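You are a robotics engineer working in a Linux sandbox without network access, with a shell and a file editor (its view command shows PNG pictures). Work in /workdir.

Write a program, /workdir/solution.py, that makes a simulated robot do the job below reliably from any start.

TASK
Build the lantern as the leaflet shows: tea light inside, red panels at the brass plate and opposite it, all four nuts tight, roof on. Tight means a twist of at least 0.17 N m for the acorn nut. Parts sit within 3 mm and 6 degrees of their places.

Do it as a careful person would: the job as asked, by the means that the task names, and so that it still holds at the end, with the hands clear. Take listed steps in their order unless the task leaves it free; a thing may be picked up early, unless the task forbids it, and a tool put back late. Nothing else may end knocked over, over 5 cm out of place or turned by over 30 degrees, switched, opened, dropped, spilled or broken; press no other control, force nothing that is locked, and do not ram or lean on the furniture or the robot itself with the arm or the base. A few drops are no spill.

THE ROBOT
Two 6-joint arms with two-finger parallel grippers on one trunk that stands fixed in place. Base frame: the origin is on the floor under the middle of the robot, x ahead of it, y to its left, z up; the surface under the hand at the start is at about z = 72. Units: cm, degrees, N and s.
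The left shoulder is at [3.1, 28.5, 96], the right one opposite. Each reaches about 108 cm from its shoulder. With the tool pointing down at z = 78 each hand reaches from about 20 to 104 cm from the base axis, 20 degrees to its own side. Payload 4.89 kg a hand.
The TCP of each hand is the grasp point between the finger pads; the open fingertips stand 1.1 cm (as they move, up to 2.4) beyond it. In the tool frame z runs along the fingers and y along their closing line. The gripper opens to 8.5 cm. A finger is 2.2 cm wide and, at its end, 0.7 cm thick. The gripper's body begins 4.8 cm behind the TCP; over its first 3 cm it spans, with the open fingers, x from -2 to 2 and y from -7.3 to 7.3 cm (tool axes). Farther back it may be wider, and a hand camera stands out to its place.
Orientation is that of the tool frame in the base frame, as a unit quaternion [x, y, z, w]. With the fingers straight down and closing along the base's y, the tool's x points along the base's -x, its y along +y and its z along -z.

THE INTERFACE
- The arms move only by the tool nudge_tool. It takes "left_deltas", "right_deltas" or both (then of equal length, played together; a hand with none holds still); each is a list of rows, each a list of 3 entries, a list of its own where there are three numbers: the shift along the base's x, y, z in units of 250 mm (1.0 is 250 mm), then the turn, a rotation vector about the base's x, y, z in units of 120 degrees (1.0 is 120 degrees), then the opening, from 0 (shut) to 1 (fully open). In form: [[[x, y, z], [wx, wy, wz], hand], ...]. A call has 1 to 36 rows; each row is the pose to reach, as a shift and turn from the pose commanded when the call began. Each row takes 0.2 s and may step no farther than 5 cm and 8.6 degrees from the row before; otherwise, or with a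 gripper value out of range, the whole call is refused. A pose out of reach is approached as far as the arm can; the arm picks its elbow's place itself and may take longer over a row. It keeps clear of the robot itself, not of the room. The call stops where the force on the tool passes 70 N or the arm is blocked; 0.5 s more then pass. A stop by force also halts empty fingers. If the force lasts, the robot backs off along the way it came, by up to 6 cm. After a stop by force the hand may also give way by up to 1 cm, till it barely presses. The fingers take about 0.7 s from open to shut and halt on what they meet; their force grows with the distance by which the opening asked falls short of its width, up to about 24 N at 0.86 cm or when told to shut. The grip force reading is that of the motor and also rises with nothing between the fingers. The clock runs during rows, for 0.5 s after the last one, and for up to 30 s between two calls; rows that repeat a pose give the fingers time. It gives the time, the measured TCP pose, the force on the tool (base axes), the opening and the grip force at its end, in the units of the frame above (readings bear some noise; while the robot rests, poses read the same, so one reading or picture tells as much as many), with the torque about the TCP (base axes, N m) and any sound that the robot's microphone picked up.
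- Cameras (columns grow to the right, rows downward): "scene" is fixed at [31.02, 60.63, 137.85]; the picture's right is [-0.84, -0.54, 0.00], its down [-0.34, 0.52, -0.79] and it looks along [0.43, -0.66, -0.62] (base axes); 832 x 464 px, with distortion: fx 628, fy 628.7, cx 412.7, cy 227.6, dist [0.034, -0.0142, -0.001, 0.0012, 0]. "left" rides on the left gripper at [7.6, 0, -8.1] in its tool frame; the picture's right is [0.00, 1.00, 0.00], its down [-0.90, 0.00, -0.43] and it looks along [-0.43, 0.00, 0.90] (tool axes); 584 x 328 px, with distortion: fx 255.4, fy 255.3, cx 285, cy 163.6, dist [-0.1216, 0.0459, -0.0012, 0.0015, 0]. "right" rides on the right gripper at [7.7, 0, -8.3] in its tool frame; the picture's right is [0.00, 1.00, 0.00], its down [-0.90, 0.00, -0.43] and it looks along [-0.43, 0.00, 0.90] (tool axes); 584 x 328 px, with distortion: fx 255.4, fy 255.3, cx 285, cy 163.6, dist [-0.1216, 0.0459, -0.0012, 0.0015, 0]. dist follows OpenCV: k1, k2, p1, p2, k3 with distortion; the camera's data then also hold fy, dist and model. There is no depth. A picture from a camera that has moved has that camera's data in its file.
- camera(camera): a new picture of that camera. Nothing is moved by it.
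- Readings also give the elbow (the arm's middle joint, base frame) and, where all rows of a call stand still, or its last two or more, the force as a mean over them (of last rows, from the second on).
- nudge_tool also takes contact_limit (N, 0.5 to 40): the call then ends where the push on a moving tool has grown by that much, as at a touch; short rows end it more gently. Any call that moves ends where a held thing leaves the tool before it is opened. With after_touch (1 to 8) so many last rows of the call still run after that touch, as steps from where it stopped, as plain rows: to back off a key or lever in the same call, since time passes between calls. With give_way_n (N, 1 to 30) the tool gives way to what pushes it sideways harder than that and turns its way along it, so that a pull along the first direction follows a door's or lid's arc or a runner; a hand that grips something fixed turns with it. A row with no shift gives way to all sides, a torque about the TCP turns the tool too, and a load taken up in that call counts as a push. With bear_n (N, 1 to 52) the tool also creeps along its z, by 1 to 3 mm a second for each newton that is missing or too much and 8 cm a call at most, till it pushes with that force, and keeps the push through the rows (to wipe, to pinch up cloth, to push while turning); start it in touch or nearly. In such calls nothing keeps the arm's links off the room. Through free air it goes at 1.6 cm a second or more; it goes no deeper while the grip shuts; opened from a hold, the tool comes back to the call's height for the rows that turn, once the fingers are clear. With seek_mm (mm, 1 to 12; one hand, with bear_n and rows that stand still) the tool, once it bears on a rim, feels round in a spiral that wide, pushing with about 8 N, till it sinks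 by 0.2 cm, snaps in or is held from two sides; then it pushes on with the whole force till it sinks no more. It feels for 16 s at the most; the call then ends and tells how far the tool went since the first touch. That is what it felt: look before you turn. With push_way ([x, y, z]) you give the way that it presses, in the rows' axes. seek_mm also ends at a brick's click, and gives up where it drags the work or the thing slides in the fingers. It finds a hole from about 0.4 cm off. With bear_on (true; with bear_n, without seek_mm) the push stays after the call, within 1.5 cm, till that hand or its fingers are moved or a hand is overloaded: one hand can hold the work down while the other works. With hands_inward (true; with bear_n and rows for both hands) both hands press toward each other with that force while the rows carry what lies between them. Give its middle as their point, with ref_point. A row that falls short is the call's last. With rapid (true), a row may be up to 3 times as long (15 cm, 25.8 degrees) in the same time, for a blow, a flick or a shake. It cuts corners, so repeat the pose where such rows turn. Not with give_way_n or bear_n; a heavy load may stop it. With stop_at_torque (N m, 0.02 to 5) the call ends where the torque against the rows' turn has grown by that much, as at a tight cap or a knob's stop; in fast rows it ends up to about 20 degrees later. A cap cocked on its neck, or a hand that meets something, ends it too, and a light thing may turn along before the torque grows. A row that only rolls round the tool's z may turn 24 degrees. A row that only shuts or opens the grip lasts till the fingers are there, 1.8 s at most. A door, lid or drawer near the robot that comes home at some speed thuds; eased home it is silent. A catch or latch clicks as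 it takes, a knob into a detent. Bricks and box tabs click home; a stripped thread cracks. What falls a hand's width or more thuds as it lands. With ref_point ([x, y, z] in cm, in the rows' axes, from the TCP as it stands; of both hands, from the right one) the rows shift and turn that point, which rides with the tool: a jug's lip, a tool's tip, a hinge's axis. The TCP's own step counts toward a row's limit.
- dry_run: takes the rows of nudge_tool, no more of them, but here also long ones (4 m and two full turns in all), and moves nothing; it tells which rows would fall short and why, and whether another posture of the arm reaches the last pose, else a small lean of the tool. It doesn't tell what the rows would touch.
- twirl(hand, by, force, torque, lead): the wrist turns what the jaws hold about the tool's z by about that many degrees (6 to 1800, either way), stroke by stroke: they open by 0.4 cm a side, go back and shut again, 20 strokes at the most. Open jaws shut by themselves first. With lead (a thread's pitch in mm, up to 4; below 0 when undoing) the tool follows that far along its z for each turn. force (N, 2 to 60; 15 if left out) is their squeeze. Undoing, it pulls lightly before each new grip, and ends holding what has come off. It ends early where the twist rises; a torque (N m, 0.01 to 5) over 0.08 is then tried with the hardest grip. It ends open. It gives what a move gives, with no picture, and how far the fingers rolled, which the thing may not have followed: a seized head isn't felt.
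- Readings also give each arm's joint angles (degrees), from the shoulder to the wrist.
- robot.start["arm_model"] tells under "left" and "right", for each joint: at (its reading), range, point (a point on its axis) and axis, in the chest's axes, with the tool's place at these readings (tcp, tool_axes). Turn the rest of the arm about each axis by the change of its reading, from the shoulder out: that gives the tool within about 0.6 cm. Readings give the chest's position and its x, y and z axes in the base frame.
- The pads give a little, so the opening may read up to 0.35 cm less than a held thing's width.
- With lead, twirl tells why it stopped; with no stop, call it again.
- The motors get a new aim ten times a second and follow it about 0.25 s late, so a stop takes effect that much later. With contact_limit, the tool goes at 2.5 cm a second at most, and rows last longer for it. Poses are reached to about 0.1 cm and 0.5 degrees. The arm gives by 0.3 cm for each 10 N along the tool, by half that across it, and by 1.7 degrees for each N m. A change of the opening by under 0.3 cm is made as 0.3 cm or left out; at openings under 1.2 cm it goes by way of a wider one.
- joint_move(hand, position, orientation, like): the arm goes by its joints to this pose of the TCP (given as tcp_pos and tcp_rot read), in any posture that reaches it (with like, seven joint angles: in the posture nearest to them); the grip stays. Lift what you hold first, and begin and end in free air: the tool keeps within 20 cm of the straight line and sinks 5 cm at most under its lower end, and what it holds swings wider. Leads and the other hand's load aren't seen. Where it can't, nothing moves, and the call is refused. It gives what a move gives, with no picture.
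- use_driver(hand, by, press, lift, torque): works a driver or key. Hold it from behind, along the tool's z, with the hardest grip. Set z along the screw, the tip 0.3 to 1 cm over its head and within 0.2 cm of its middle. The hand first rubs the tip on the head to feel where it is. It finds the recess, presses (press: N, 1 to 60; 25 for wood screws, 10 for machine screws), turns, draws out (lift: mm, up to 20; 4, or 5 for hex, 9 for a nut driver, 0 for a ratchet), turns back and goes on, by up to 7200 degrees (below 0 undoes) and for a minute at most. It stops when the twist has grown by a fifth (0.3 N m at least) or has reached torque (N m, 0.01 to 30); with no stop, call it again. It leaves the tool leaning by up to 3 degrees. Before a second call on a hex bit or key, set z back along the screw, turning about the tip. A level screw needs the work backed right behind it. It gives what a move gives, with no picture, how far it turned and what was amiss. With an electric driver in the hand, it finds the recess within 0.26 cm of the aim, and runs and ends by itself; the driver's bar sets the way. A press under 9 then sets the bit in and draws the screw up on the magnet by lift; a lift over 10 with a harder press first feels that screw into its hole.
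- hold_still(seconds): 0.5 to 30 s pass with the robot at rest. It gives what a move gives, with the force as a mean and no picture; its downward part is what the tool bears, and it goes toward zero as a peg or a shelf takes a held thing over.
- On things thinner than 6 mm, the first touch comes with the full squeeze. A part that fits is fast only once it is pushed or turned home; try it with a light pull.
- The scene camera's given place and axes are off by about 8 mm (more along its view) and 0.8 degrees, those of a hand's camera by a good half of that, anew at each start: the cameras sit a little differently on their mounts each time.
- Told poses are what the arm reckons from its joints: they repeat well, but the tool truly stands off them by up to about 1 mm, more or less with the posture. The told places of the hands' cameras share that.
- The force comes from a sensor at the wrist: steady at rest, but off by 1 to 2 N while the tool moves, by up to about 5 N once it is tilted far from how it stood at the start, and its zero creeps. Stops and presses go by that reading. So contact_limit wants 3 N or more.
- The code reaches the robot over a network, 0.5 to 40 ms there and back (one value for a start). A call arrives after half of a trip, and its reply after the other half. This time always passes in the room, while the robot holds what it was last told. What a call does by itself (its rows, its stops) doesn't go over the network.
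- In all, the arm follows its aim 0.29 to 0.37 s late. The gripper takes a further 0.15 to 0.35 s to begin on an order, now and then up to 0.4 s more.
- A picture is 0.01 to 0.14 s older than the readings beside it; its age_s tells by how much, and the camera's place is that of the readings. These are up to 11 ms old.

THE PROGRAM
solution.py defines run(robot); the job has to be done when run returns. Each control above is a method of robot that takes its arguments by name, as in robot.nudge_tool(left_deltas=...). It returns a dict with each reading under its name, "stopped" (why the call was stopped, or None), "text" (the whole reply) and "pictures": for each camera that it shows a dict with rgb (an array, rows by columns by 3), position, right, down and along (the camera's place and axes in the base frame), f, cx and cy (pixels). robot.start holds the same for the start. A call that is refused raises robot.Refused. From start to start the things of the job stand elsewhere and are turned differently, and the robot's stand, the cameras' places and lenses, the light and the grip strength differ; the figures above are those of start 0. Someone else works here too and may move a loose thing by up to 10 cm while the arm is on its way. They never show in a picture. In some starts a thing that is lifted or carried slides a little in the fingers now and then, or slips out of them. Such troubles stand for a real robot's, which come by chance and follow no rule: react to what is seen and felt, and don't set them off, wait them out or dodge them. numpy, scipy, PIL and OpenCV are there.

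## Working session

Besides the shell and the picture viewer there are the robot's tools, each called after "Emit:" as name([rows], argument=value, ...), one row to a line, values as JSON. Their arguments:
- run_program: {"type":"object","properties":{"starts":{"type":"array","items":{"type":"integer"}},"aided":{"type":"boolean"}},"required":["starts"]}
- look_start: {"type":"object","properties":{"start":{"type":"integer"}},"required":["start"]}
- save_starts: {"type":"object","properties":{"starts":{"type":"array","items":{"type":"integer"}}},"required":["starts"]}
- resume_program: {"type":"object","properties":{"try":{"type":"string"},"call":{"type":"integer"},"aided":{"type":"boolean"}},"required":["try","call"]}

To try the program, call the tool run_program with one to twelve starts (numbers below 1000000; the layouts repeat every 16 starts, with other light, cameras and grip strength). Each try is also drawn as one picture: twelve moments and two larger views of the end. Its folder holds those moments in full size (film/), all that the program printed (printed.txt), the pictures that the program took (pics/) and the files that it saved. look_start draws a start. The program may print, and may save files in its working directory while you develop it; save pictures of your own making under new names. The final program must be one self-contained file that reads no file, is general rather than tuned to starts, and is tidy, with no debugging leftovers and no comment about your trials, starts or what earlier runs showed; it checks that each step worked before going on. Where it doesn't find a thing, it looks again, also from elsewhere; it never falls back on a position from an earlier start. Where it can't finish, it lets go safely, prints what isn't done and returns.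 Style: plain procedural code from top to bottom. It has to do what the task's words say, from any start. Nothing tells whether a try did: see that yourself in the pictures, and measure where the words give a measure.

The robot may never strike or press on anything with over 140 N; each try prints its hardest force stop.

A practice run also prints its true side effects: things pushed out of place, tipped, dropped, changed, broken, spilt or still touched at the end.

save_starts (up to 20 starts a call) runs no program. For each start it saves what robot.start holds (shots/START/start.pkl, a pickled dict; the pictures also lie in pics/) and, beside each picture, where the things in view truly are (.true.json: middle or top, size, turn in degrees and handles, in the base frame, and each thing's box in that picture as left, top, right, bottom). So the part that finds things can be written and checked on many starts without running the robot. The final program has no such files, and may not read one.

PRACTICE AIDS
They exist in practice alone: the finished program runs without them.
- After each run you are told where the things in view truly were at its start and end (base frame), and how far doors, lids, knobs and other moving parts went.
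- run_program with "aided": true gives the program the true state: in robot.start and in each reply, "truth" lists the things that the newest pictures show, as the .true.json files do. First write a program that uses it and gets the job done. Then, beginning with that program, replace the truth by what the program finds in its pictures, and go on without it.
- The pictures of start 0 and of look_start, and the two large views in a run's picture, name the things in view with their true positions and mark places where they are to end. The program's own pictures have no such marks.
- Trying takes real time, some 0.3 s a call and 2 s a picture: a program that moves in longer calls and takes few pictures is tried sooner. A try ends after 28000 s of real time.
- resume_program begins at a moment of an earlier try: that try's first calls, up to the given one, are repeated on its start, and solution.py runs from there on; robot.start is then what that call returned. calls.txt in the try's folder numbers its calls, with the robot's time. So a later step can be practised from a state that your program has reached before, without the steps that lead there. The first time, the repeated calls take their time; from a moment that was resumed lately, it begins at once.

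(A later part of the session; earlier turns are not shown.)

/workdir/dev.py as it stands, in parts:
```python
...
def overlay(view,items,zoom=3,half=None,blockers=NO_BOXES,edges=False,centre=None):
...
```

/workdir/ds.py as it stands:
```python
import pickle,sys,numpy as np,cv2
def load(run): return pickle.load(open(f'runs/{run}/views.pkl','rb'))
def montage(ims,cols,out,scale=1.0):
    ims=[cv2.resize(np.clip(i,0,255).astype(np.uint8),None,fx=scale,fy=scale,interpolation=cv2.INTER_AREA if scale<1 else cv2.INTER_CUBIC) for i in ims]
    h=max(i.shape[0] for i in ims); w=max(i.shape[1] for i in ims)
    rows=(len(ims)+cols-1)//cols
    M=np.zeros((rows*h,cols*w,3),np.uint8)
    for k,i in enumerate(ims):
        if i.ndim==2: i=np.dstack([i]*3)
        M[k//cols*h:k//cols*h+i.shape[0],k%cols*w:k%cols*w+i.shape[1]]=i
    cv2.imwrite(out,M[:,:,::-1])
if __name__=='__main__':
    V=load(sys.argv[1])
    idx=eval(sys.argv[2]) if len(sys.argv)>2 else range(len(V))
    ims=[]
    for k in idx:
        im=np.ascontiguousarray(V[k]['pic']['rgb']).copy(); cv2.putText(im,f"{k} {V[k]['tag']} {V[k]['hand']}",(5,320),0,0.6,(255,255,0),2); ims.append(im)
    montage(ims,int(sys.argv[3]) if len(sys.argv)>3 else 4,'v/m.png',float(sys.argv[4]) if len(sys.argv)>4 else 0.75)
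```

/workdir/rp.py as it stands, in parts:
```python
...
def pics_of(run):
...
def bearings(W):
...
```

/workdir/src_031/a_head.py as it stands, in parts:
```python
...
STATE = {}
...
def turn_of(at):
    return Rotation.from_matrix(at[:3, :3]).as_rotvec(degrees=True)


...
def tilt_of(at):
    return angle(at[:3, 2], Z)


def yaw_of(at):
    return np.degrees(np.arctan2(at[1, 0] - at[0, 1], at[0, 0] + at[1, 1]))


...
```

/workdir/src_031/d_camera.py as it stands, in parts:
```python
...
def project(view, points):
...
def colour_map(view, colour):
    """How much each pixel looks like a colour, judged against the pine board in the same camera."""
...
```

Emit:
run_program(starts=[200,201,202,203,204,205,206,207,208,209])

```text
start 200: the program ran to its end; ended at 1878 s after 833 calls; force stops 0; side effects: none; picture: runs/031_start200/film.png
truly, at the start (base frame, cm): electric tea light middle [73.1, -8.7, 74.7], turned 31.0 degrees; grooved post middle [74.0, 26.8, 77.7], turned -90.0 degrees; grooved post middle [80.0, 26.8, 77.7], turned -90.0 degrees; grooved post middle [86.0, 26.8, 77.7], turned -90.0 degrees; grooved post middle [92.0, 26.8, 77.7], turned -90.0 degrees; star panel middle [74.0, 38.3, 77.3], turned -90.0 degrees; star panel middle [86.0, 38.3, 77.3], turned -90.0 degrees; tree panel middle [80.0, 38.3, 77.3], turned -90.0 degrees; tree panel middle [92.0, 38.3, 77.3], turned -90.0 degrees; top frame middle [88.0, -15.2, 74.5], turned -90.0 degrees; lantern roof middle [72.0, -18.6, 75.4], turned 83.0 degrees; acorn nut middle [74.0, -0.7, 74.1], turned -90.0 degrees; acorn nut middle [78.8, 1.2, 74.1], turned -70.0 degrees; acorn nut middle [82.5, -4.7, 74.1], turned 88.0 degrees; acorn nut middle [99.3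, -4.5, 73.1], turned 60.0 degrees; lantern base middle [81.0, 11.8, 79.0], turned -90.0 degrees
truly, at the end (base frame, cm): grooved post middle [86.0, 16.6, 78.9], turned -90.0 degrees; grooved post middle [76.4, 16.7, 78.9], turned -88.0 degrees; grooved post middle [76.3, 7.0, 78.9], turned -91.0 degrees; grooved post middle [85.9, 6.9, 78.9], turned -90.0 degrees; star panel middle [76.4, 11.9, 79.1], turned -91.0 degrees; tree panel middle [81.2, 16.7, 79.1], turned -1.0 degrees; tree panel middle [81.1, 7.0, 79.1], turned 0.0 degrees; top frame middle [81.1, 11.8, 84.1], turned -91.0 degrees; lantern roof middle [81.1, 11.7, 86.3], turned 90.0 degrees; acorn nut middle [76.3, 7.1, 85.7], turned -143.0 degrees; acorn nut middle [76.3, 16.7, 85.7], turned -153.0 degrees; acorn nut middle [85.9, 7.0, 85.7], turned 94.0 degrees; acorn nut middle [85.9, 16.6, 85.7], turned 103.0 degrees; napkin middle [75.4, 60.5, 73.9], its own corners [[67.6, 69.6, 72.5], [68.2, 53.2, 72.5], [82.9, 52.0, 73.6], [82.2, 66.5, 72.5]], 35% lying open; white bin middle [75.2, 60.5, 74.0], turned -90.0 degrees
The lantern is built.

start 201: the program ran to its end; ended at 1813 s after 785 calls; force stops 0; side effects: none; picture: runs/031_start201/film.png
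truly, at the start (base frame, cm): electric tea light middle [49.3, -23.3, 73.8], turned 150.0 degrees; grooved post middle [69.0, 6.8, 77.7], turned -90.0 degrees; grooved post middle [75.0, 6.8, 77.7], turned -90.0 degrees; grooved post middle [81.0, 6.8, 77.7], turned -90.0 degrees; grooved post middle [87.0, 6.8, 77.7], turned -90.0 degrees; star panel middle [69.0, 18.3, 77.3], turned -90.0 degrees; star panel middle [81.0, 18.3, 77.3], turned -90.0 degrees; tree panel middle [75.0, 18.3, 77.3], turned -90.0 degrees; tree panel middle [87.0, 18.3, 77.3], turned -90.0 degrees; top frame middle [83.0, -35.2, 74.5], turned -90.0 degrees; lantern roof middle [67.5, -40.8, 75.4], turned -90.0 degrees; acorn nut middle [56.1, -26.0, 73.2], turned -44.0 degrees; acorn nut middle [75.4, -24.0, 74.1], turned 123.0 degrees; acorn nut middle [81.0, -20.7, 74.1], turned -90.0 degrees; acorn nut middle [85.3, -21.0, 74.1], turned 71.0 degrees; lantern base middle [76.0, -8.2, 79.0], turned -90.0 degrees
truly, at the end (base frame, cm): electric tea light middle [76.1, -8.3, 75.9], turned 149.0 degrees; grooved post middle [80.9, -3.5, 78.9], turned -91.0 degrees; grooved post middle [71.3, -3.3, 78.9], turned -91.0 degrees; grooved post middle [71.1, -12.9, 78.9], turned -91.0 degrees; grooved post middle [80.8, -13.1, 78.9], turned -91.0 degrees; star panel middle [71.2, -8.1, 79.1], turned 89.0 degrees; star panel middle [80.8, -8.3, 79.1], turned -91.0 degrees; tree panel middle [76.2, -3.5, 79.1], turned 179.0 degrees; tree panel middle [76.0, -13.1, 79.1], turned -1.0 degrees; top frame middle [76.1, -8.2, 84.1], turned -91.0 degrees; lantern roof middle [76.1, -8.2, 86.3], turned -91.0 degrees; acorn nut middle [71.3, -3.3, 85.7], turned -67.0 degrees; acorn nut middle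 [71.2, -12.9, 85.7], turned 92.0 degrees; acorn nut middle [80.8, -13.1, 85.7], turned 113.0 degrees; acorn nut middle [80.9, -3.5, 85.7], turned 48.0 degrees; napkin middle [70.4, 40.5, 73.9], its own corners [[62.6, 49.6, 72.5], [63.2, 33.2, 72.5], [77.8, 32.0, 73.6], [77.2, 46.5, 72.5]], 35% lying open
The lantern is built.

start 202: the program ran to its end; ended at 1945 s after 890 calls; force stops 0; side effects: none; picture: runs/031_start202/film.png
truly, at the start (base frame, cm): electric tea light middle [66.1, -21.0, 74.7], turned -90.0 degrees; grooved post middle [69.0, 16.8, 77.7], turned -90.0 degrees; grooved post middle [75.0, 16.8, 77.7], turned -90.0 degrees; grooved post middle [81.0, 16.8, 77.7], turned -90.0 degrees; grooved post middle [87.0, 16.8, 77.7], turned -90.0 degrees; star panel middle [69.0, 28.3, 77.3], turned -90.0 degrees; star panel middle [81.0, 28.3, 77.3], turned -90.0 degrees; tree panel middle [75.0, 28.3, 77.3], turned -90.0 degrees; tree panel middle [87.0, 28.3, 77.3], turned -90.0 degrees; top frame middle [83.0, -25.2, 74.5], turned -90.0 degrees; lantern roof middle [66.1, -32.7, 75.4], turned 78.0 degrees; acorn nut middle [69.0, -10.7, 74.1], turned -90.0 degrees; acorn nut middle [75.4, -11.8, 74.1], turned -135.0 degrees; acorn nut middle [81.0, -10.7, 74.1], turned -90.0 degrees; acorn nut middle [91.0, -9.6, 74.1], turned 21.0 degrees; napkin middle [70.4, 50.5, 73.9], its own corners [[62.6, 59.6, 72.5], [63.2, 43.2, 72.5], [77.9, 42.0, 73.6], [77.2, 56.5, 72.5]], 35% lying open
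truly, at the end (base frame, cm): grooved post middle [80.9, 6.5, 78.9], turned -91.0 degrees; grooved post middle [71.3, 6.7, 78.9], turned -90.0 degrees; grooved post middle [71.1, -2.9, 78.9], turned -93.0 degrees; grooved post middle [80.7, -3.1, 78.9], turned -91.0 degrees; star panel middle [71.2, 1.9, 79.1], turned -92.0 degrees; star panel middle [80.8, 1.8, 79.1], turned -91.0 degrees; tree panel middle [76.1, 6.6, 79.1], turned 179.0 degrees; tree panel middle [76.0, -3.0, 79.1], turned -1.0 degrees; top frame middle [76.0, 1.8, 84.1], turned -91.0 degrees; lantern roof middle [76.0, 1.8, 86.3], turned 90.0 degrees; acorn nut middle [71.3, 6.7, 85.7], turned -142.0 degrees; acorn nut middle [71.1, -2.9, 85.7], turned 143.0 degrees; acorn nut middle [80.7, -3.0, 85.7], turned 173.0 degrees; acorn nut middle [80.9, 6.6, 85.7], turned -17.0 degrees; napkin middle [70.4, 50.5, 73.9], its own corners [[62.6, 59.6, 72.5], [63.2, 43.2, 72.5], [77.9, 42.0, 73.6], [77.2, 56.5, 72.5]], 35% lying open; white bin middle [70.2, 50.5, 74.0], turned -90.0 degrees
Setback: stopped in row 7 (left hand): the held thing left the tool; the commanded pose is now the measured one.
Setback: stopped in row 4 (left hand): the held thing left the tool; the commanded pose is now the measured one.
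The lantern is built.

start 203: the program ran to its end; ended at 1996 s after 885 calls; force stops 0; side effects: none; picture: runs/031_start203/film.png
truly, at the start (base frame, cm): electric tea light middle [62.2, -15.6, 74.7], turned -99.0 degrees; grooved post middle [64.0, 16.8, 77.7], turned -90.0 degrees; grooved post middle [70.0, 16.8, 77.7], turned -90.0 degrees; grooved post middle [76.0, 16.8, 77.7], turned -90.0 degrees; grooved post middle [82.0, 16.8, 77.7], turned -90.0 degrees; star panel middle [64.0, 28.3, 77.3], turned -90.0 degrees; star panel middle [76.0, 28.3, 77.3], turned -90.0 degrees; tree panel middle [70.0, 28.3, 77.3], turned -90.0 degrees; tree panel middle [82.0, 28.3, 77.3], turned -90.0 degrees; top frame middle [78.0, -25.2, 74.5], turned -90.0 degrees; lantern roof middle [50.6, -29.6, 74.5], turned -118.0 degrees; acorn nut middle [64.0, -10.7, 74.1], turned -90.0 degrees; acorn nut middle [69.0, -11.1, 74.1], turned -100.0 degrees; acorn nut middle [74.7, -8.3, 74.1], turned -63.0 degrees; acorn nut middle [82.0, -10.7, 74.1], turned -90.0 degrees; napkin middle [65.4, 50.5, 73.9], its own corners [[57.6, 59.6, 72.5], [58.2, 43.2, 72.5], [72.9, 42.0, 73.6], [72.2, 56.5, 72.5]], 35% lying open
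truly, at the end (base frame, cm): grooved post middle [75.8, 6.6, 78.9], turned -90.0 degrees; grooved post middle [66.2, 6.6, 78.9], turned -90.0 degrees; grooved post middle [66.1, -2.9, 78.9], turned -91.0 degrees; grooved post middle [75.7, -3.0, 78.9], turned -91.0 degrees; star panel middle [66.2, 1.9, 79.1], turned -91.0 degrees; tree panel middle [71.0, 6.7, 79.1], turned -180.0 degrees; tree panel middle [70.9, -2.9, 79.1], turned 180.0 degrees; top frame middle [71.0, 1.9, 84.1], turned -90.0 degrees; lantern roof middle [71.0, 1.8, 86.3], turned -90.0 degrees; acorn nut middle [66.1, -2.9, 85.7], turned -141.0 degrees; acorn nut middle [66.2, 6.7, 85.7], turned -109.0 degrees; acorn nut middle [75.7, -3.0, 85.7], turned -173.0 degrees; acorn nut middle [75.8, 6.6, 85.7], turned -114.0 degrees
Setback: no post is to be seen.
Setback: the nut has been moved.
Setback: stopped in row 11 (right hand): the held thing left the tool; the commanded pose is now the measured one.
The lantern is built.

start 204: the program ran to its end; ended at 1917 s after 871 calls; force stops 0; side effects: none; picture: runs/031_start204/film.png
truly, at the start (base frame, cm): electric tea light middle [67.5, -8.7, 73.8], turned -55.0 degrees; grooved post middle [79.0, 21.8, 77.7], turned -90.0 degrees; grooved post middle [85.0, 21.8, 77.7], turned -90.0 degrees; grooved post middle [91.0, 21.8, 77.7], turned -90.0 degrees; grooved post middle [97.0, 21.8, 77.7], turned -90.0 degrees; star panel middle [79.0, 33.3, 77.3], turned -90.0 degrees; star panel middle [91.0, 33.3, 77.3], turned -90.0 degrees; tree panel middle [85.0, 33.3, 77.3], turned -90.0 degrees; tree panel middle [97.0, 33.3, 77.3], turned -90.0 degrees; top frame middle [93.0, -20.2, 74.5], turned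 -90.0 degrees; lantern roof middle [74.9, -21.4, 75.4], turned 51.0 degrees; acorn nut middle [79.0, -5.7, 74.1], turned -90.0 degrees; acorn nut middle [85.0, -5.7, 74.1], turned -90.0 degrees; acorn nut middle [91.0, -5.7, 74.1], turned -90.0 degrees; acorn nut middle [100.2, -8.0, 74.1], turned -4.0 degrees; lantern base middle [86.0, 6.8, 79.0], turned -90.0 degrees
truly, at the end (base frame, cm): grooved post middle [90.8, 11.5, 78.9], turned -91.0 degrees; grooved post middle [81.2, 11.7, 78.9], turned -90.0 degrees; grooved post middle [81.1, 2.1, 78.9], turned -91.0 degrees; grooved post middle [90.7, 1.9, 78.9], turned -91.0 degrees; star panel middle [81.1, 6.9, 79.1], turned -91.0 degrees; tree panel middle [86.0, 11.6, 79.1], turned 179.0 degrees; tree panel middle [85.9, 2.0, 79.1], turned -1.0 degrees; top frame middle [86.0, 6.9, 84.1], turned -91.0 degrees; lantern roof middle [86.0, 6.8, 86.3], turned 90.0 degrees; acorn nut middle [81.1, 2.1, 85.7], turned -145.0 degrees; acorn nut middle [81.3, 11.7, 85.7], turned -160.0 degrees; acorn nut middle [90.9, 11.5, 85.7], turned -116.0 degrees; acorn nut middle [90.7, 1.9, 85.7], turned -45.0 degrees
Setback: the roof is not where it was.
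The lantern is built.

start 205: the program ran to its end; ended at 1879 s after 829 calls; force stops 0; side effects: none; picture: runs/031_start205/film.png
truly, at the start (base frame, cm): electric tea light middle [62.1, -9.9, 74.7], turned 123.0 degrees; grooved post middle [64.0, 26.8, 77.7], turned -90.0 degrees; grooved post middle [70.0, 26.8, 77.7], turned -90.0 degrees; grooved post middle [76.0, 26.8, 77.7], turned -90.0 degrees; grooved post middle [82.0, 26.8, 77.7], turned -90.0 degrees; star panel middle [64.0, 38.3, 77.3], turned -90.0 degrees; star panel middle [76.0, 38.3, 77.3], turned -90.0 degrees; tree panel middle [70.0, 38.3, 77.3], turned -90.0 degrees; tree panel middle [82.0, 38.3, 77.3], turned -90.0 degrees; top frame middle [78.0, -15.2, 74.5], turned -90.0 degrees; lantern roof middle [63.0, -19.5, 75.4], turned 76.0 degrees; acorn nut middle [64.9, -2.0, 74.1], turned -122.0 degrees; acorn nut middle [73.1, -5.9, 74.1], turned 102.0 degrees; acorn nut middle [76.0, -0.7, 74.1], turned -90.0 degrees; acorn nut middle [89.0, -5.3, 73.2], turned 101.0 degrees; lantern base middle [71.0, 11.8, 79.0], turned -90.0 degrees
truly, at the end (base frame, cm): grooved post middle [75.8, 16.4, 78.9], turned -91.0 degrees; grooved post middle [66.1, 7.0, 78.9], turned -92.0 degrees; grooved post middle [75.7, 6.8, 78.9], turned -91.0 degrees; star panel middle [66.2, 11.8, 79.1], turned -91.0 degrees; tree panel middle [71.0, 16.5, 79.1], turned -1.0 degrees; tree panel middle [70.9, 6.9, 79.1], turned -1.0 degrees; top frame middle [71.0, 11.6, 84.1], turned -91.0 degrees; lantern roof middle [71.0, 11.7, 86.3], turned 89.0 degrees; acorn nut middle [66.1, 7.0, 85.7], turned -174.0 degrees; acorn nut middle [75.7, 6.9, 85.7], turned 155.0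 degrees; acorn nut middle [66.2, 16.6, 85.7], turned 151.0 degrees; acorn nut middle [75.8, 16.4, 85.7], turned 67.0 degrees; napkin middle [65.4, 60.5, 73.9], its own corners [[57.6, 69.6, 72.5], [58.2, 53.2, 72.5], [72.9, 52.0, 73.6], [72.2, 66.5, 72.5]], 35% lying open; white bin middle [65.2, 60.5, 74.0], turned -90.0 degrees
Setback: the nut is not where it was.
The lantern is built.

start 206: the program ran to its end; ended at 84 s after 59 calls; force stops 0; side effects: none; picture: runs/031_start206/film.png
truly, at the start (base frame, cm): electric tea light middle [75.1, -14.9, 74.7], turned 167.0 degrees; grooved post middle [74.0, 21.8, 77.7], turned -90.0 degrees; grooved post middle [80.0, 21.8, 77.7], turned -90.0 degrees; grooved post middle [86.0, 21.8, 77.7], turned -90.0 degrees; grooved post middle [92.0, 21.8, 77.7], turned -90.0 degrees; star panel middle [74.0, 33.3, 77.3], turned -90.0 degrees; star panel middle [86.0, 33.3, 77.3], turned -90.0 degrees; tree panel middle [80.0, 33.3, 77.3], turned -90.0 degrees; tree panel middle [92.0, 33.3, 77.3], turned -90.0 degrees; top frame middle [88.0, -20.2, 74.5], turned -90.0 degrees; lantern roof middle [74.5, -22.7, 75.4], turned -90.0 degrees; acorn nut middle [75.7, -7.2, 74.1], turned -44.0 degrees; acorn nut middle [80.0, -5.7, 74.1], turned -90.0 degrees; acorn nut middle [86.0, -5.7, 74.1], turned -90.0 degrees; acorn nut middle [90.5, -3.4, 74.1], turned -5.0 degrees
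truly, at the end (base frame, cm): electric tea light middle [75.1, -14.9, 74.7], turned 167.0 degrees; grooved post middle [74.0, 21.8, 77.7], turned -90.0 degrees; grooved post middle [80.0, 21.8, 77.7], turned -90.0 degrees; grooved post middle [86.0, 21.8, 77.7], turned -90.0 degrees; grooved post middle [92.0, 21.8, 77.7], turned -90.0 degrees; star panel middle [74.0, 33.3, 77.3], turned -90.0 degrees; star panel middle [86.0, 33.3, 77.3], turned -90.0 degrees; tree panel middle [80.0, 33.3, 77.3], turned -90.0 degrees; tree panel middle [92.0, 33.3, 77.3], turned -90.0 degrees; top frame middle [88.0, -20.2, 74.5], turned -90.0 degrees; lantern roof middle [74.5, -22.7, 75.4], turned -90.0 degrees; acorn nut middle [75.7, -7.2, 74.1], turned -44.0 degrees; acorn nut middle [80.0, -5.7, 74.1], turned -90.0 degrees; acorn nut middle [86.0, -5.7, 74.1], turned -90.0 degrees; acorn nut middle [90.5, -3.4, 74.1], turned -5.0 degrees; napkin middle [75.4, 55.5, 73.9], its own corners [[67.6, 64.6, 72.5], [68.2, 48.2, 72.5], [82.9, 47.0, 73.6], [82.2, 61.5, 72.5]], 35% lying open
Stopped: the left camera's pictures of the base don't agree. Not in place: tea light, post, post, post, post, red panel, red panel, green panel, green panel, frame, nut, nut, nut, nut, roof.

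start 207: the program ran to its end; ended at 1923 s after 848 calls; force stops 0; side effects: none; picture: runs/031_start207/film.png
truly, at the start (base frame, cm): electric tea light middle [74.3, -14.9, 74.7], turned -55.0 degrees; grooved post middle [74.0, 21.8, 77.7], turned -90.0 degrees; grooved post middle [80.0, 21.8, 77.7], turned -90.0 degrees; grooved post middle [86.0, 21.8, 77.7], turned -90.0 degrees; grooved post middle [92.0, 21.8, 77.7], turned -90.0 degrees; star panel middle [74.0, 33.3, 77.3], turned -90.0 degrees; star panel middle [86.0, 33.3, 77.3], turned -90.0 degrees; tree panel middle [80.0, 33.3, 77.3], turned -90.0 degrees; tree panel middle [92.0, 33.3, 77.3], turned -90.0 degrees; top frame middle [88.0, -20.2, 74.5], turned -90.0 degrees; lantern roof middle [70.8, -25.0, 75.4], turned -60.0 degrees; acorn nut middle [63.1, -4.9, 73.2], turned -113.0 degrees; acorn nut middle [80.2, -8.3, 74.1], turned 23.0 degrees; acorn nut middle [85.7, -7.2, 74.1], turned -177.0 degrees; acorn nut middle [95.0, -4.1, 74.1], turned -95.0 degrees; napkin middle [75.4, 55.5, 73.9], its own corners [[67.6, 64.6, 72.5], [68.2, 48.2, 72.5], [82.9, 47.0, 73.6], [82.2, 61.5, 72.5]], 35% lying open
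truly, at the end (base frame, cm): grooved post middle [85.8, 11.7, 78.9], turned -90.0 degrees; grooved post middle [76.2, 11.7, 78.9], turned -91.0 degrees; grooved post middle [76.1, 2.1, 78.9], turned -90.0 degrees; grooved post middle [85.7, 2.0, 78.9], turned -90.0 degrees; star panel middle [76.2, 7.0, 79.1], turned -90.0 degrees; tree panel middle [80.9, 11.8, 79.1], turned -180.0 degrees; tree panel middle [81.0, 2.1, 79.1], turned 179.0 degrees; top frame middle [81.0, 6.9, 84.1], turned -91.0 degrees; lantern roof middle [81.0, 6.9, 86.3], turned -90.0 degrees; acorn nut middle [76.2, 2.1, 85.7], turned -141.0 degrees; acorn nut middle [76.2, 11.7, 85.7], turned -5.0 degrees; acorn nut middle [85.8, 2.1, 85.7], turned 94.0 degrees; acorn nut middle [85.8, 11.7, 85.7], turned -108.0 degrees; white bin middle [75.2, 55.5, 74.0], turned -90.0 degrees
Setback: the nut has been moved.
The lantern is built.

start 208: the program ran to its end; ended at 2003 s after 903 calls; force stops 0; side effects: none; picture: runs/031_start208/film.png
truly, at the start (base frame, cm): electric tea light middle [67.4, -19.5, 74.7], turned -34.0 degrees; grooved post middle [69.0, 16.8, 77.7], turned -90.0 degrees; grooved post middle [75.0, 16.8, 77.7], turned -90.0 degrees; grooved post middle [81.0, 16.8, 77.7], turned -90.0 degrees; grooved post middle [87.0, 16.8, 77.7], turned -90.0 degrees; star panel middle [69.0, 28.3, 77.3], turned -90.0 degrees; star panel middle [81.0, 28.3, 77.3], turned -90.0 degrees; tree panel middle [75.0, 28.3, 77.3], turned -90.0 degrees; tree panel middle [87.0, 28.3, 77.3], turned -90.0 degrees; top frame middle [83.0, -25.2, 74.5], turned -90.0 degrees; lantern roof middle [52.1, -28.5, 74.5], turned -29.0 degrees; acorn nut middle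 [60.3, -13.3, 73.2], turned 13.0 degrees; acorn nut middle [78.5, -15.2, 74.1], turned 58.0 degrees; acorn nut middle [82.0, -9.4, 74.1], turned -36.0 degrees; acorn nut middle [94.2, -8.4, 73.1], turned 103.0 degrees
truly, at the end (base frame, cm): electric tea light middle [75.8, 1.8, 75.9], turned -34.0 degrees; grooved post middle [71.0, 6.6, 78.9], turned -90.0 degrees; grooved post middle [71.0, -3.0, 78.9], turned -91.0 degrees; grooved post middle [80.7, -3.0, 78.9], turned -90.0 degrees; star panel middle [71.0, 1.9, 79.1], turned 90.0 degrees; star panel middle [80.7, 1.7, 79.1], turned -89.0 degrees; tree panel middle [75.9, -3.0, 79.1], turned 0.0 degrees; top frame middle [75.9, 1.7, 84.1], turned -91.0 degrees; lantern roof middle [75.9, 1.6, 86.3], turned 0.0 degrees; acorn nut middle [71.1, 6.6, 85.7], turned -29.0 degrees; acorn nut middle [80.7, 6.5, 85.7], turned -14.0 degrees; acorn nut middle [80.6, -3.1, 85.7], turned -123.0 degrees; acorn nut middle [71.0, -3.0, 85.7], turned 42.0 degrees; napkin middle [70.4, 50.5, 73.9], its own corners [[62.6, 59.6, 72.5], [63.2, 43.2, 72.5], [77.8, 42.0, 73.6], [77.2, 56.5, 72.5]], 35% lying open; white bin middle [70.2, 50.5, 74.0], turned -90.0 degrees
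The lantern is built.

start 209: the program ran to its end; ended at 1866 s after 838 calls; force stops 0; side effects: none; picture: runs/031_start209/film.png
truly, at the start (base frame, cm): electric tea light middle [60.9, -14.7, 74.7], turned 164.0 degrees; grooved post middle [64.0, 21.8, 77.7], turned -90.0 degrees; grooved post middle [70.0, 21.8, 77.7], turned -90.0 degrees; grooved post middle [76.0, 21.8, 77.7], turned -90.0 degrees; grooved post middle [82.0, 21.8, 77.7], turned -90.0 degrees; star panel middle [64.0, 33.3, 77.3], turned -90.0 degrees; star panel middle [76.0, 33.3, 77.3], turned -90.0 degrees; tree panel middle [70.0, 33.3, 77.3], turned -90.0 degrees; tree panel middle [82.0, 33.3, 77.3], turned -90.0 degrees; top frame middle [78.0, -20.2, 74.5], turned -90.0 degrees; lantern roof middle [57.5, -25.2, 75.1], turned -2.0 degrees; acorn nut middle [60.9, -7.5, 74.1], turned 61.0 degrees; acorn nut middle [71.8, -5.4, 74.1], turned 46.0 degrees; acorn nut middle [76.0, -5.7, 74.1], turned -90.0 degrees; acorn nut middle [82.0, -5.7, 74.1], turned -90.0 degrees; lantern base middle [71.0, 6.8, 79.0], turned -90.0 degrees
truly, at the end (base frame, cm): grooved post middle [66.3, 11.7, 78.9], turned -91.0 degrees; grooved post middle [75.7, 1.9, 78.9], turned -91.0 degrees; grooved post middle [66.2, 2.0, 78.9], turned -91.0 degrees; star panel middle [66.2, 6.9, 79.1], turned -91.0 degrees; tree panel middle [71.0, 2.0, 79.1], turned 179.0 degrees; top frame middle [71.0, 6.8, 84.1], turned -91.0 degrees; lantern roof middle [71.1, 6.8, 86.3], turned 0.0 degrees; acorn nut middle [66.2, 2.0, 85.7], turned 32.0 degrees; acorn nut middle [75.8, 1.9, 85.7], turned -17.0 degrees; acorn nut middle [75.9, 11.5, 85.7], turned 115.0 degrees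; acorn nut middle [66.3, 11.6, 85.7], turned -110.0 degrees; napkin middle [65.4, 55.5, 73.9], its own corners [[57.6, 64.6, 72.5], [58.2, 48.2, 72.5], [72.9, 47.0, 73.6], [72.2, 61.5, 72.5]], 35% lying open; white bin middle [65.2, 55.5, 74.0], turned -90.0 degrees
Setback: no post is to be seen.
Setback: the nut has been moved.
The lantern is built.
```

```bash
cd /workdir; cat rp.py; ls runs/031_start206/pics | grep png | wc -l; ls runs/031_start206/pics | grep png | tr '\n' ' '; cat t26.py
```

```text
"""views from an unaided run's pics"""
from dev import *
import json,glob
def pics_of(run):
    s=int(run.split('start')[-1]); st=pickle.load(open(f'shots/{s}/start.pkl','rb'))
    STATE['reply']=st; nominal={}
    for h in HANDS:
        p=st['pictures'][h]; told=pose(p['position']); told[:3,:3]=Rotation.from_matrix(np.array([p[k] for k in ('right','down','along')]).T).as_matrix()
        nominal[h]=inv(tool_of(h))@told
    times=[float(l.split()[1]) for l in open(f'runs/{run}/calls.txt') if 'camera' in l]
    F=sorted((f for f in glob.glob(f'runs/{run}/pics/*.png') if not os.path.basename(f).startswith('000')),key=lambda f:int(os.path.basename(f).split('_')[0]))
    W=[]
    for f,t in zip(F,times):
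        h=f.split('_')[-1][:-4]; p=json.load(open(f[:-4]+'.json')); p['rgb']=cv2.imread(f)[:,:,::-1]
        told=pose(p['position']); told[:3,:3]=Rotation.from_matrix(np.array([p[k] for k in ('right','down','along')]).T).as_matrix()
        T=told@inv(nominal[h])
        r={f'{h}_tcp_pos':T[:3,3],f'{h}_tcp_rot':Rotation.from_matrix(T[:3,:3]).as_quat(),f'{h}_opening':8.5}
        w=view_of(dict(pic=p,hand=h,reply=r,tag='',truth=[])); w['t']=t; w['f']=f; W.append(w)
    return W
def bearings(W):
    it=iter(W); G=globals()
    STATE.update(opening=dict.fromkeys(HANDS,8.5),hand='right',held=None,giver=None,mount_error={h:np.eye(4) for h in HANDS},pine={},bench=pose((76,0,73)),things=[],setbacks=0,tries=[],random=np.random.default_rng(0))
    import dev
    def lf(hand,tool):
        w=next(it); assert w['hand']==hand,(w['f'],hand); return w
    dev.look_from=lf
    get_bearings(); survey('tea light')
29
000_left.png 000_right.png 000_scene.png 003_right.png 006_right.png 008_right.png 011_right.png 013_right.png 015_right.png 018_right.png 020_right.png 023_right.png 025_right.png 029_left.png 032_left.png 034_left.png 037_left.png 039_left.png 041_left.png 044_left.png 046_left.png 048_left.png 052_left.png 054_left.png 057_left.png 059_left.png 061_left.png 064_left.png 066_left.png from rp import *
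W=pics_of('026_start103'); STATE.update(pickle.load(open('st103.pkl','rb')))
a,b=float(sys.argv[1]),float(sys.argv[2])
ims=[]
for w in W:
    if a<=w['t']<=b and (len(sys.argv)<4 or w['tool'][2,3]<float(sys.argv[3])):
        print(w['t'],w['f'][-14:],tp(w['tool']))
        im=np.ascontiguousarray(w['raw'][:,:,::-1]); cv2.putText(im,f"{w['t']}",(3,14),0,.5,(0,255,255),1); ims.append(im)
while len(ims)%3: ims.append(0*ims[0])
cv2.imwrite('v/a.png',np.vstack([np.hstack(ims[i:i+3]) for i in range(0,len(ims),3)]))
```

Emit:
save_starts(starts=[206])

```text
shots/206: start.pkl, pics/000_scene.true.json, pics/000_right.true.json, pics/000_left.true.json
```

```bash
cd /workdir && cat > t38.py <<'EOF'
from rp import *
import dev
W=pics_of('031_start206')
_fit=dev.fit
def fit2(kind,*a,**k):
    r=_fit(kind,*a,**k)
    if k.get('mount'): h=a[1][0]['hand']; print(h,len(a[1]),r[0][:3,3],yaw_of(r[0]),tilt_of(r[0]),r[1],STATE['mount_error'][h][:3,3],turn_of(STATE['mount_error'][h]),STATE['pine'][h])
    return r
dev.fit=fit2
try: bearings(W)
except Trouble as e: print(e)
ims=[overlay(w,[('base',STATE['bench'])],zoom=2,half=100,edges=True)[:,:,::-1] for w in [W[i] for i in (4,6,8,12,14,16,18,20)]]
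cv2.imwrite('v/a.png',np.vstack([np.hstack(ims[:4]),np.hstack(ims[4:])]))
cv2.imwrite('v/b.png',np.vstack([np.hstack([W[i]['raw'][:,:,::-1] for i in r]) for r in ((0,10),(11,14))]))
pickle.dump({k:v for k,v in STATE.items() if k not in('robot',)},open('st206.pkl','wb'))
EOF
python3 t38.py
```

```text
right 10 [80.95  6.72 72.95] -0.016235154657658686 4.997840446168394e-06 0.7365390567034178 [ 0.14 -0.28 -0.14] [-0.3   0.09 -0.24] [133.13 118.89  92.48]
left 9 [81.16  6.68 73.29] 1.0369528854842982 5.041723681528928e-06 0.5194314186566119 [-0.59  0.08 -1.29] [0.04 1.28 0.55] [194.6  155.09 114.89]
left 16 [81.17  6.67 73.24] 0.9411286779280553 3.744206736921259e-06 0.522864642274089 [-0.53  0.15 -1.25] [0.22 1.1  0.39] [194.6  155.09 114.89]
the left camera's pictures of the base don't agree
```

View /workdir/v/b.png

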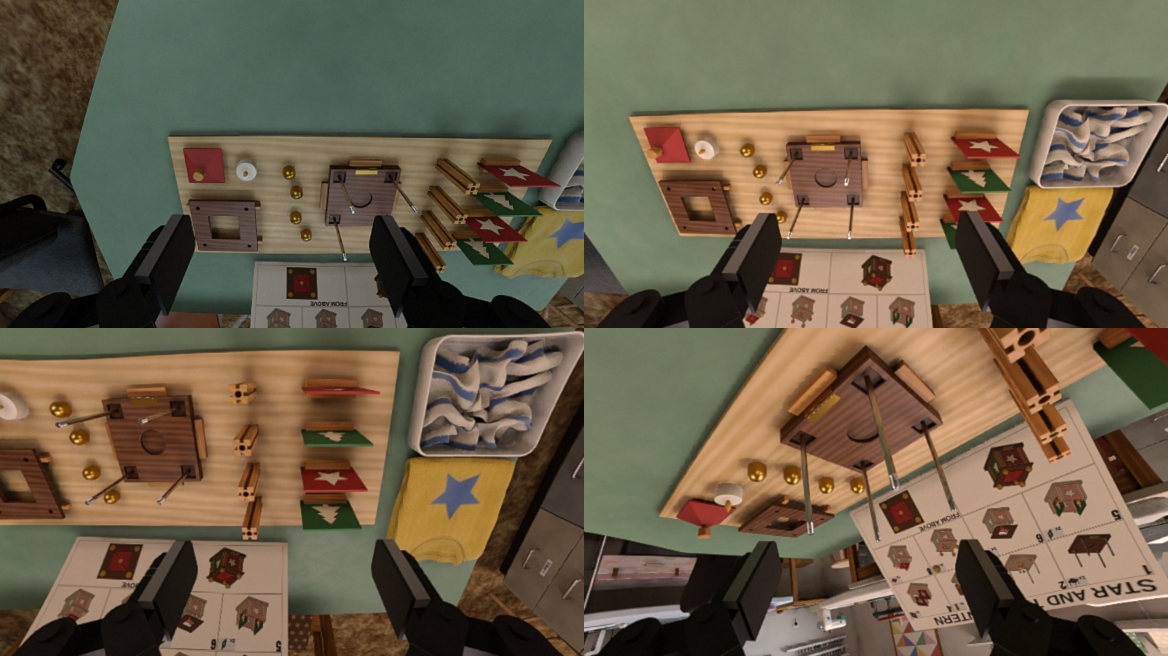

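View /workdir/v/a.png

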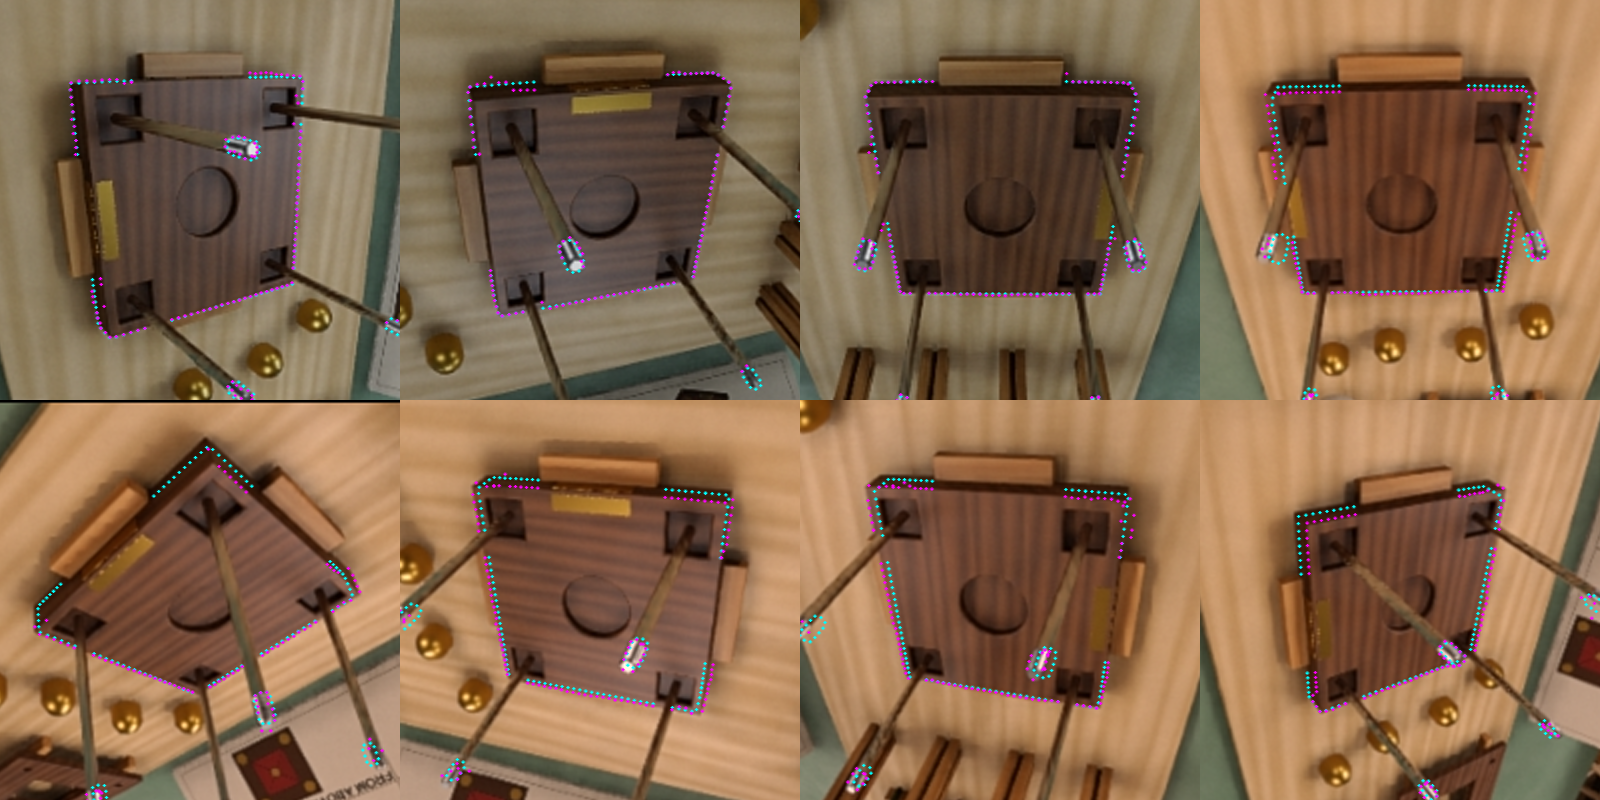

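```bash
cd /workdir && cat > t39.py <<'EOF'
from rp import *
W=pics_of('031_start206'); STATE.update(pickle.load(open('st206.pkl','rb')))
B=STATE['bench']; STATE['mount_error']['left']=np.eye(4)
ims=[]
for i in (6,14,16,20):
    w=W[i]; c=project(w,B[None,:3,3])[0].astype(int)
    m=colour_map(w,'walnut'); sl=np.s_[max(c[1]-100,0):max(c[1]-100,0)+200,c[0]-100:c[0]+100]
    ims.append(np.vstack([w['raw'][sl][:,:,::-1],np.repeat((m[sl]*255).astype(np.uint8)[:,:,None],3,2)]))
    col=w['rgb'][c[1]-75:c[1]-30,c[0]+45]
    if i in (6,16):
        L=np.log((col+6)/(STATE['pine'][w['hand']]+6))
        for p,l in zip(col,L):
            if p[1]<50: print(p.round(),'g',l[1].round(2),'warm',(l[0]-l[1]).round(2),'yel',(l[1]-l[2]).round(2))
        print()
cv2.imwrite('v/a.png',cv2.resize(np.hstack(ims),None,fx=1.6,fy=1.6))
EOF
python3 t39.py
```

```text
[49. 36. 22.] g -1.1 warm 0.16 yel 0.18
[38. 25. 12.] g -1.41 warm 0.25 yel 0.28
[36. 22. 11.] g -1.48 warm 0.28 yel 0.26
[38. 24. 13.] g -1.44 warm 0.29 yel 0.21
[38. 23. 12.] g -1.47 warm 0.33 yel 0.26
[42. 24. 12.] g -1.42 warm 0.36 yel 0.29
[56. 35. 21.] g -1.12 warm 0.31 yel 0.16
[68. 49. 39.] g -0.82 warm 0.18 yel -0.03
[61. 44. 35.] g -0.92 warm 0.19 yel -0.05
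[46. 31. 24.] g -1.2 warm 0.22 yel -0.03
[39. 26. 20.] g -1.36 warm 0.22 yel -0.04
[38. 26. 21.] g -1.35 warm 0.19 yel -0.07
[40. 28. 23.] g -1.3 warm 0.18 yel -0.08
[43. 31. 26.] g -1.21 warm 0.18 yel -0.07
[46. 33. 27.] g -1.15 warm 0.18 yel -0.07
[50. 36. 29.] g -1.09 warm 0.17 yel -0.06
[53. 39. 31.] g -1.02 warm 0.16 yel -0.06
[55. 41. 34.] g -0.98 warm 0.16 yel -0.07
[56. 42. 35.] g -0.96 warm 0.15 yel -0.09
[56. 42. 35.] g -0.95 warm 0.14 yel -0.08
[55. 42. 35.] g -0.96 warm 0.13 yel -0.08
[54. 41. 35.] g -0.97 warm 0.13 yel -0.09
[50. 38. 33.] g -1.03 warm 0.13 yel -0.11
[45. 34. 29.] g -1.14 warm 0.13 yel -0.11
[38. 28. 24.] g -1.29 warm 0.14 yel -0.11
[34. 25. 21.] g -1.4 warm 0.14 yel -0.13

[67. 39. 19.] g -1.28 warm 0.27 yel 0.29
[57. 29. 11.] g -1.54 warm 0.38 yel 0.41
[57. 28. 12.] g -1.54 warm 0.38 yel 0.36
[60. 30. 14.] g -1.5 warm 0.38 yel 0.32
[60. 30. 13.] g -1.51 warm 0.4 yel 0.35
[65. 32. 15.] g -1.44 warm 0.39 yel 0.32
[80. 45. 27.] g -1.15 warm 0.31 yel 0.15
[77. 50. 40.] g -1.06 warm 0.18 yel -0.09
[62. 38. 31.] g -1.29 warm 0.2 yel -0.1
[54. 34. 28.] g -1.38 warm 0.18 yel -0.13
[54. 35. 29.] g -1.36 warm 0.15 yel -0.14
[55. 37. 31.] g -1.31 warm 0.13 yel -0.13
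[60. 41. 34.] g -1.24 warm 0.12 yel -0.12
[64. 44. 36.] g -1.17 warm 0.12 yel -0.11
[67. 45. 36.] g -1.15 warm 0.13 yel -0.1
```

View /workdir/v/a.png

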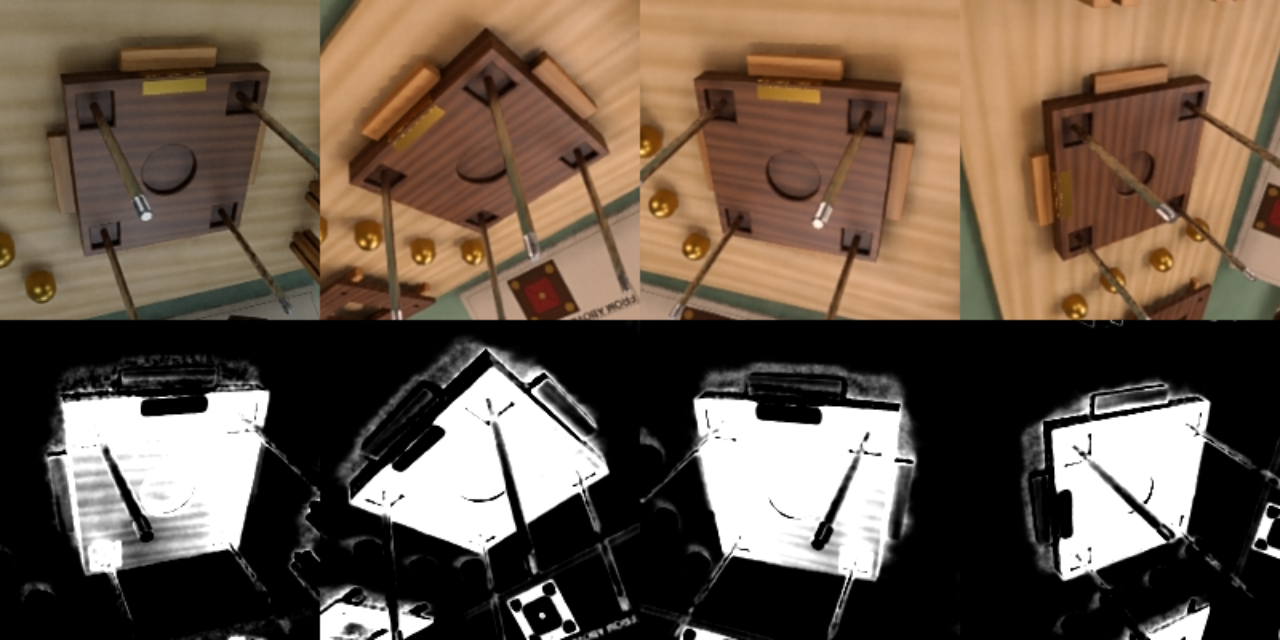

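```bash
cd /workdir && cat > t40.py <<'EOF'
import sys,glob,json,os,cv2,numpy as np
BASE={0:(76,1.8),6:(76,1.8),10:(76,1.8),1:(71,6.8),2:(71,-8.2),3:(76,6.8),4:(71,1.8),11:(71,1.8),5:(81,6.8),14:(81,6.8),15:(81,6.8),7:(81,11.8),8:(81,11.8),9:(76,-8.2),12:(86,6.8),13:(71,11.8)}
rows=[]
for s in map(int,sys.argv[2:]):
    run=f'runs/{sys.argv[1]}_start{s}'; B=np.array(BASE[s%16])
    F=sorted((f for f in glob.glob(run+'/pics/*.png') if not os.path.basename(f).startswith('000')),key=lambda f:int(os.path.basename(f).split('_')[0]))
    J=[json.load(open(f[:-4]+'.json')) for f in F]
    def crop(i,z,size):
        p=J[i]; d=np.array([*B,z])-p['position']; R=np.array([p[k] for k in ('right','down','along')]); l=R@d
        c=l[:2]/l[2]*p['f']+(p['cx'],p['cy']); half=size/2*p['f']/l[2]; k=110/half
        return cv2.warpAffine(cv2.imread(F[i]),np.array([[k,0,(half-c[0])*k],[0,k,(half-c[1])*k]]),(220,220),flags=cv2.INTER_CUBIC)
    def off(i):
        p=J[i]; d=np.array([*B,77])-p['position']; l=np.array([p[k] for k in ('right','down','along')])@d
        return np.hypot(*d[:2])/abs(d[2])+(abs(l[0]/l[2])>.6 or abs(l[1]/l[2])>.4)
    i=min(range(len(F)-20,len(F)-3),key=off)
    a,b=crop(i,82,20),crop(len(F)-1,83,22); cv2.putText(a,str(s),(3,16),0,.6,(0,255,255),2); rows.append(np.hstack([a,b]))
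while len(rows)%3: rows.append(0*rows[0])
cv2.imwrite('v/a.png',np.vstack([np.hstack(rows[i:i+3]) for i in range(0,len(rows),3)]))
EOF
python3 t40.py 031 200 201 202 203 204 205 207 208 209
```

```text
(no output)
```

View /workdir/v/a.png

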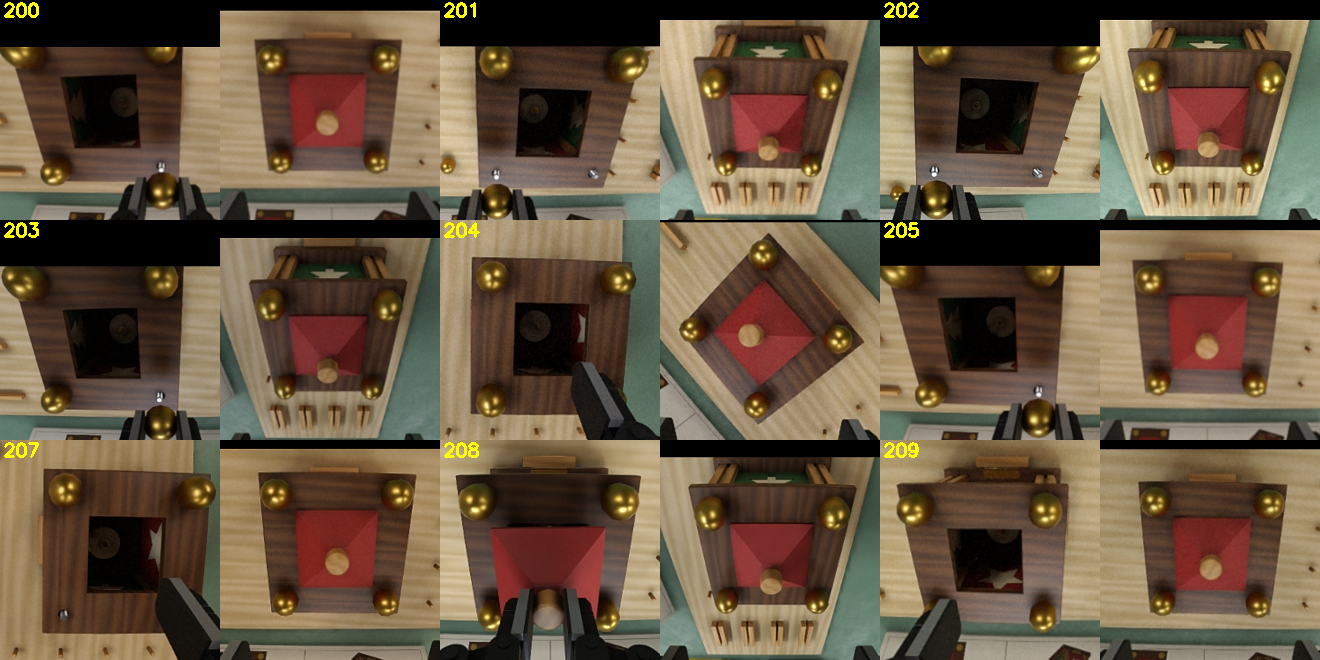

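Emit:
save_starts(starts=[200,201,202,203,204,205,207,208,209,101,102,105,106,107,108,109])

```text
shots/200: start.pkl, pics/000_scene.true.json, pics/000_right.true.json, pics/000_left.true.json
shots/201: start.pkl, pics/000_scene.true.json, pics/000_right.true.json, pics/000_left.true.json
shots/202: start.pkl, pics/000_scene.true.json, pics/000_right.true.json, pics/000_left.true.json
shots/203: start.pkl, pics/000_scene.true.json, pics/000_right.true.json, pics/000_left.true.json
shots/204: start.pkl, pics/000_scene.true.json, pics/000_right.true.json, pics/000_left.true.json
shots/205: start.pkl, pics/000_scene.true.json, pics/000_right.true.json, pics/000_left.true.json
shots/207: start.pkl, pics/000_scene.true.json, pics/000_right.true.json, pics/000_left.true.json
shots/208: start.pkl, pics/000_scene.true.json, pics/000_right.true.json, pics/000_left.true.json
shots/209: start.pkl, pics/000_scene.true.json, pics/000_right.true.json, pics/000_left.true.json
shots/101: start.pkl, pics/000_scene.true.json, pics/000_right.true.json, pics/000_left.true.json
shots/102: start.pkl, pics/000_scene.true.json, pics/000_right.true.json, pics/000_left.true.json
shots/105: start.pkl, pics/000_scene.true.json, pics/000_right.true.json, pics/000_left.true.json
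shots/106: start.pkl, pics/000_scene.true.json, pics/000_right.true.json, pics/000_left.true.json
shots/107: start.pkl, pics/000_scene.true.json, pics/000_right.true.json, pics/000_left.true.json
shots/108: start.pkl, pics/000_scene.true.json, pics/000_right.true.json, pics/000_left.true.json
shots/109: start.pkl, pics/000_scene.true.json, pics/000_right.true.json, pics/000_left.true.json
```

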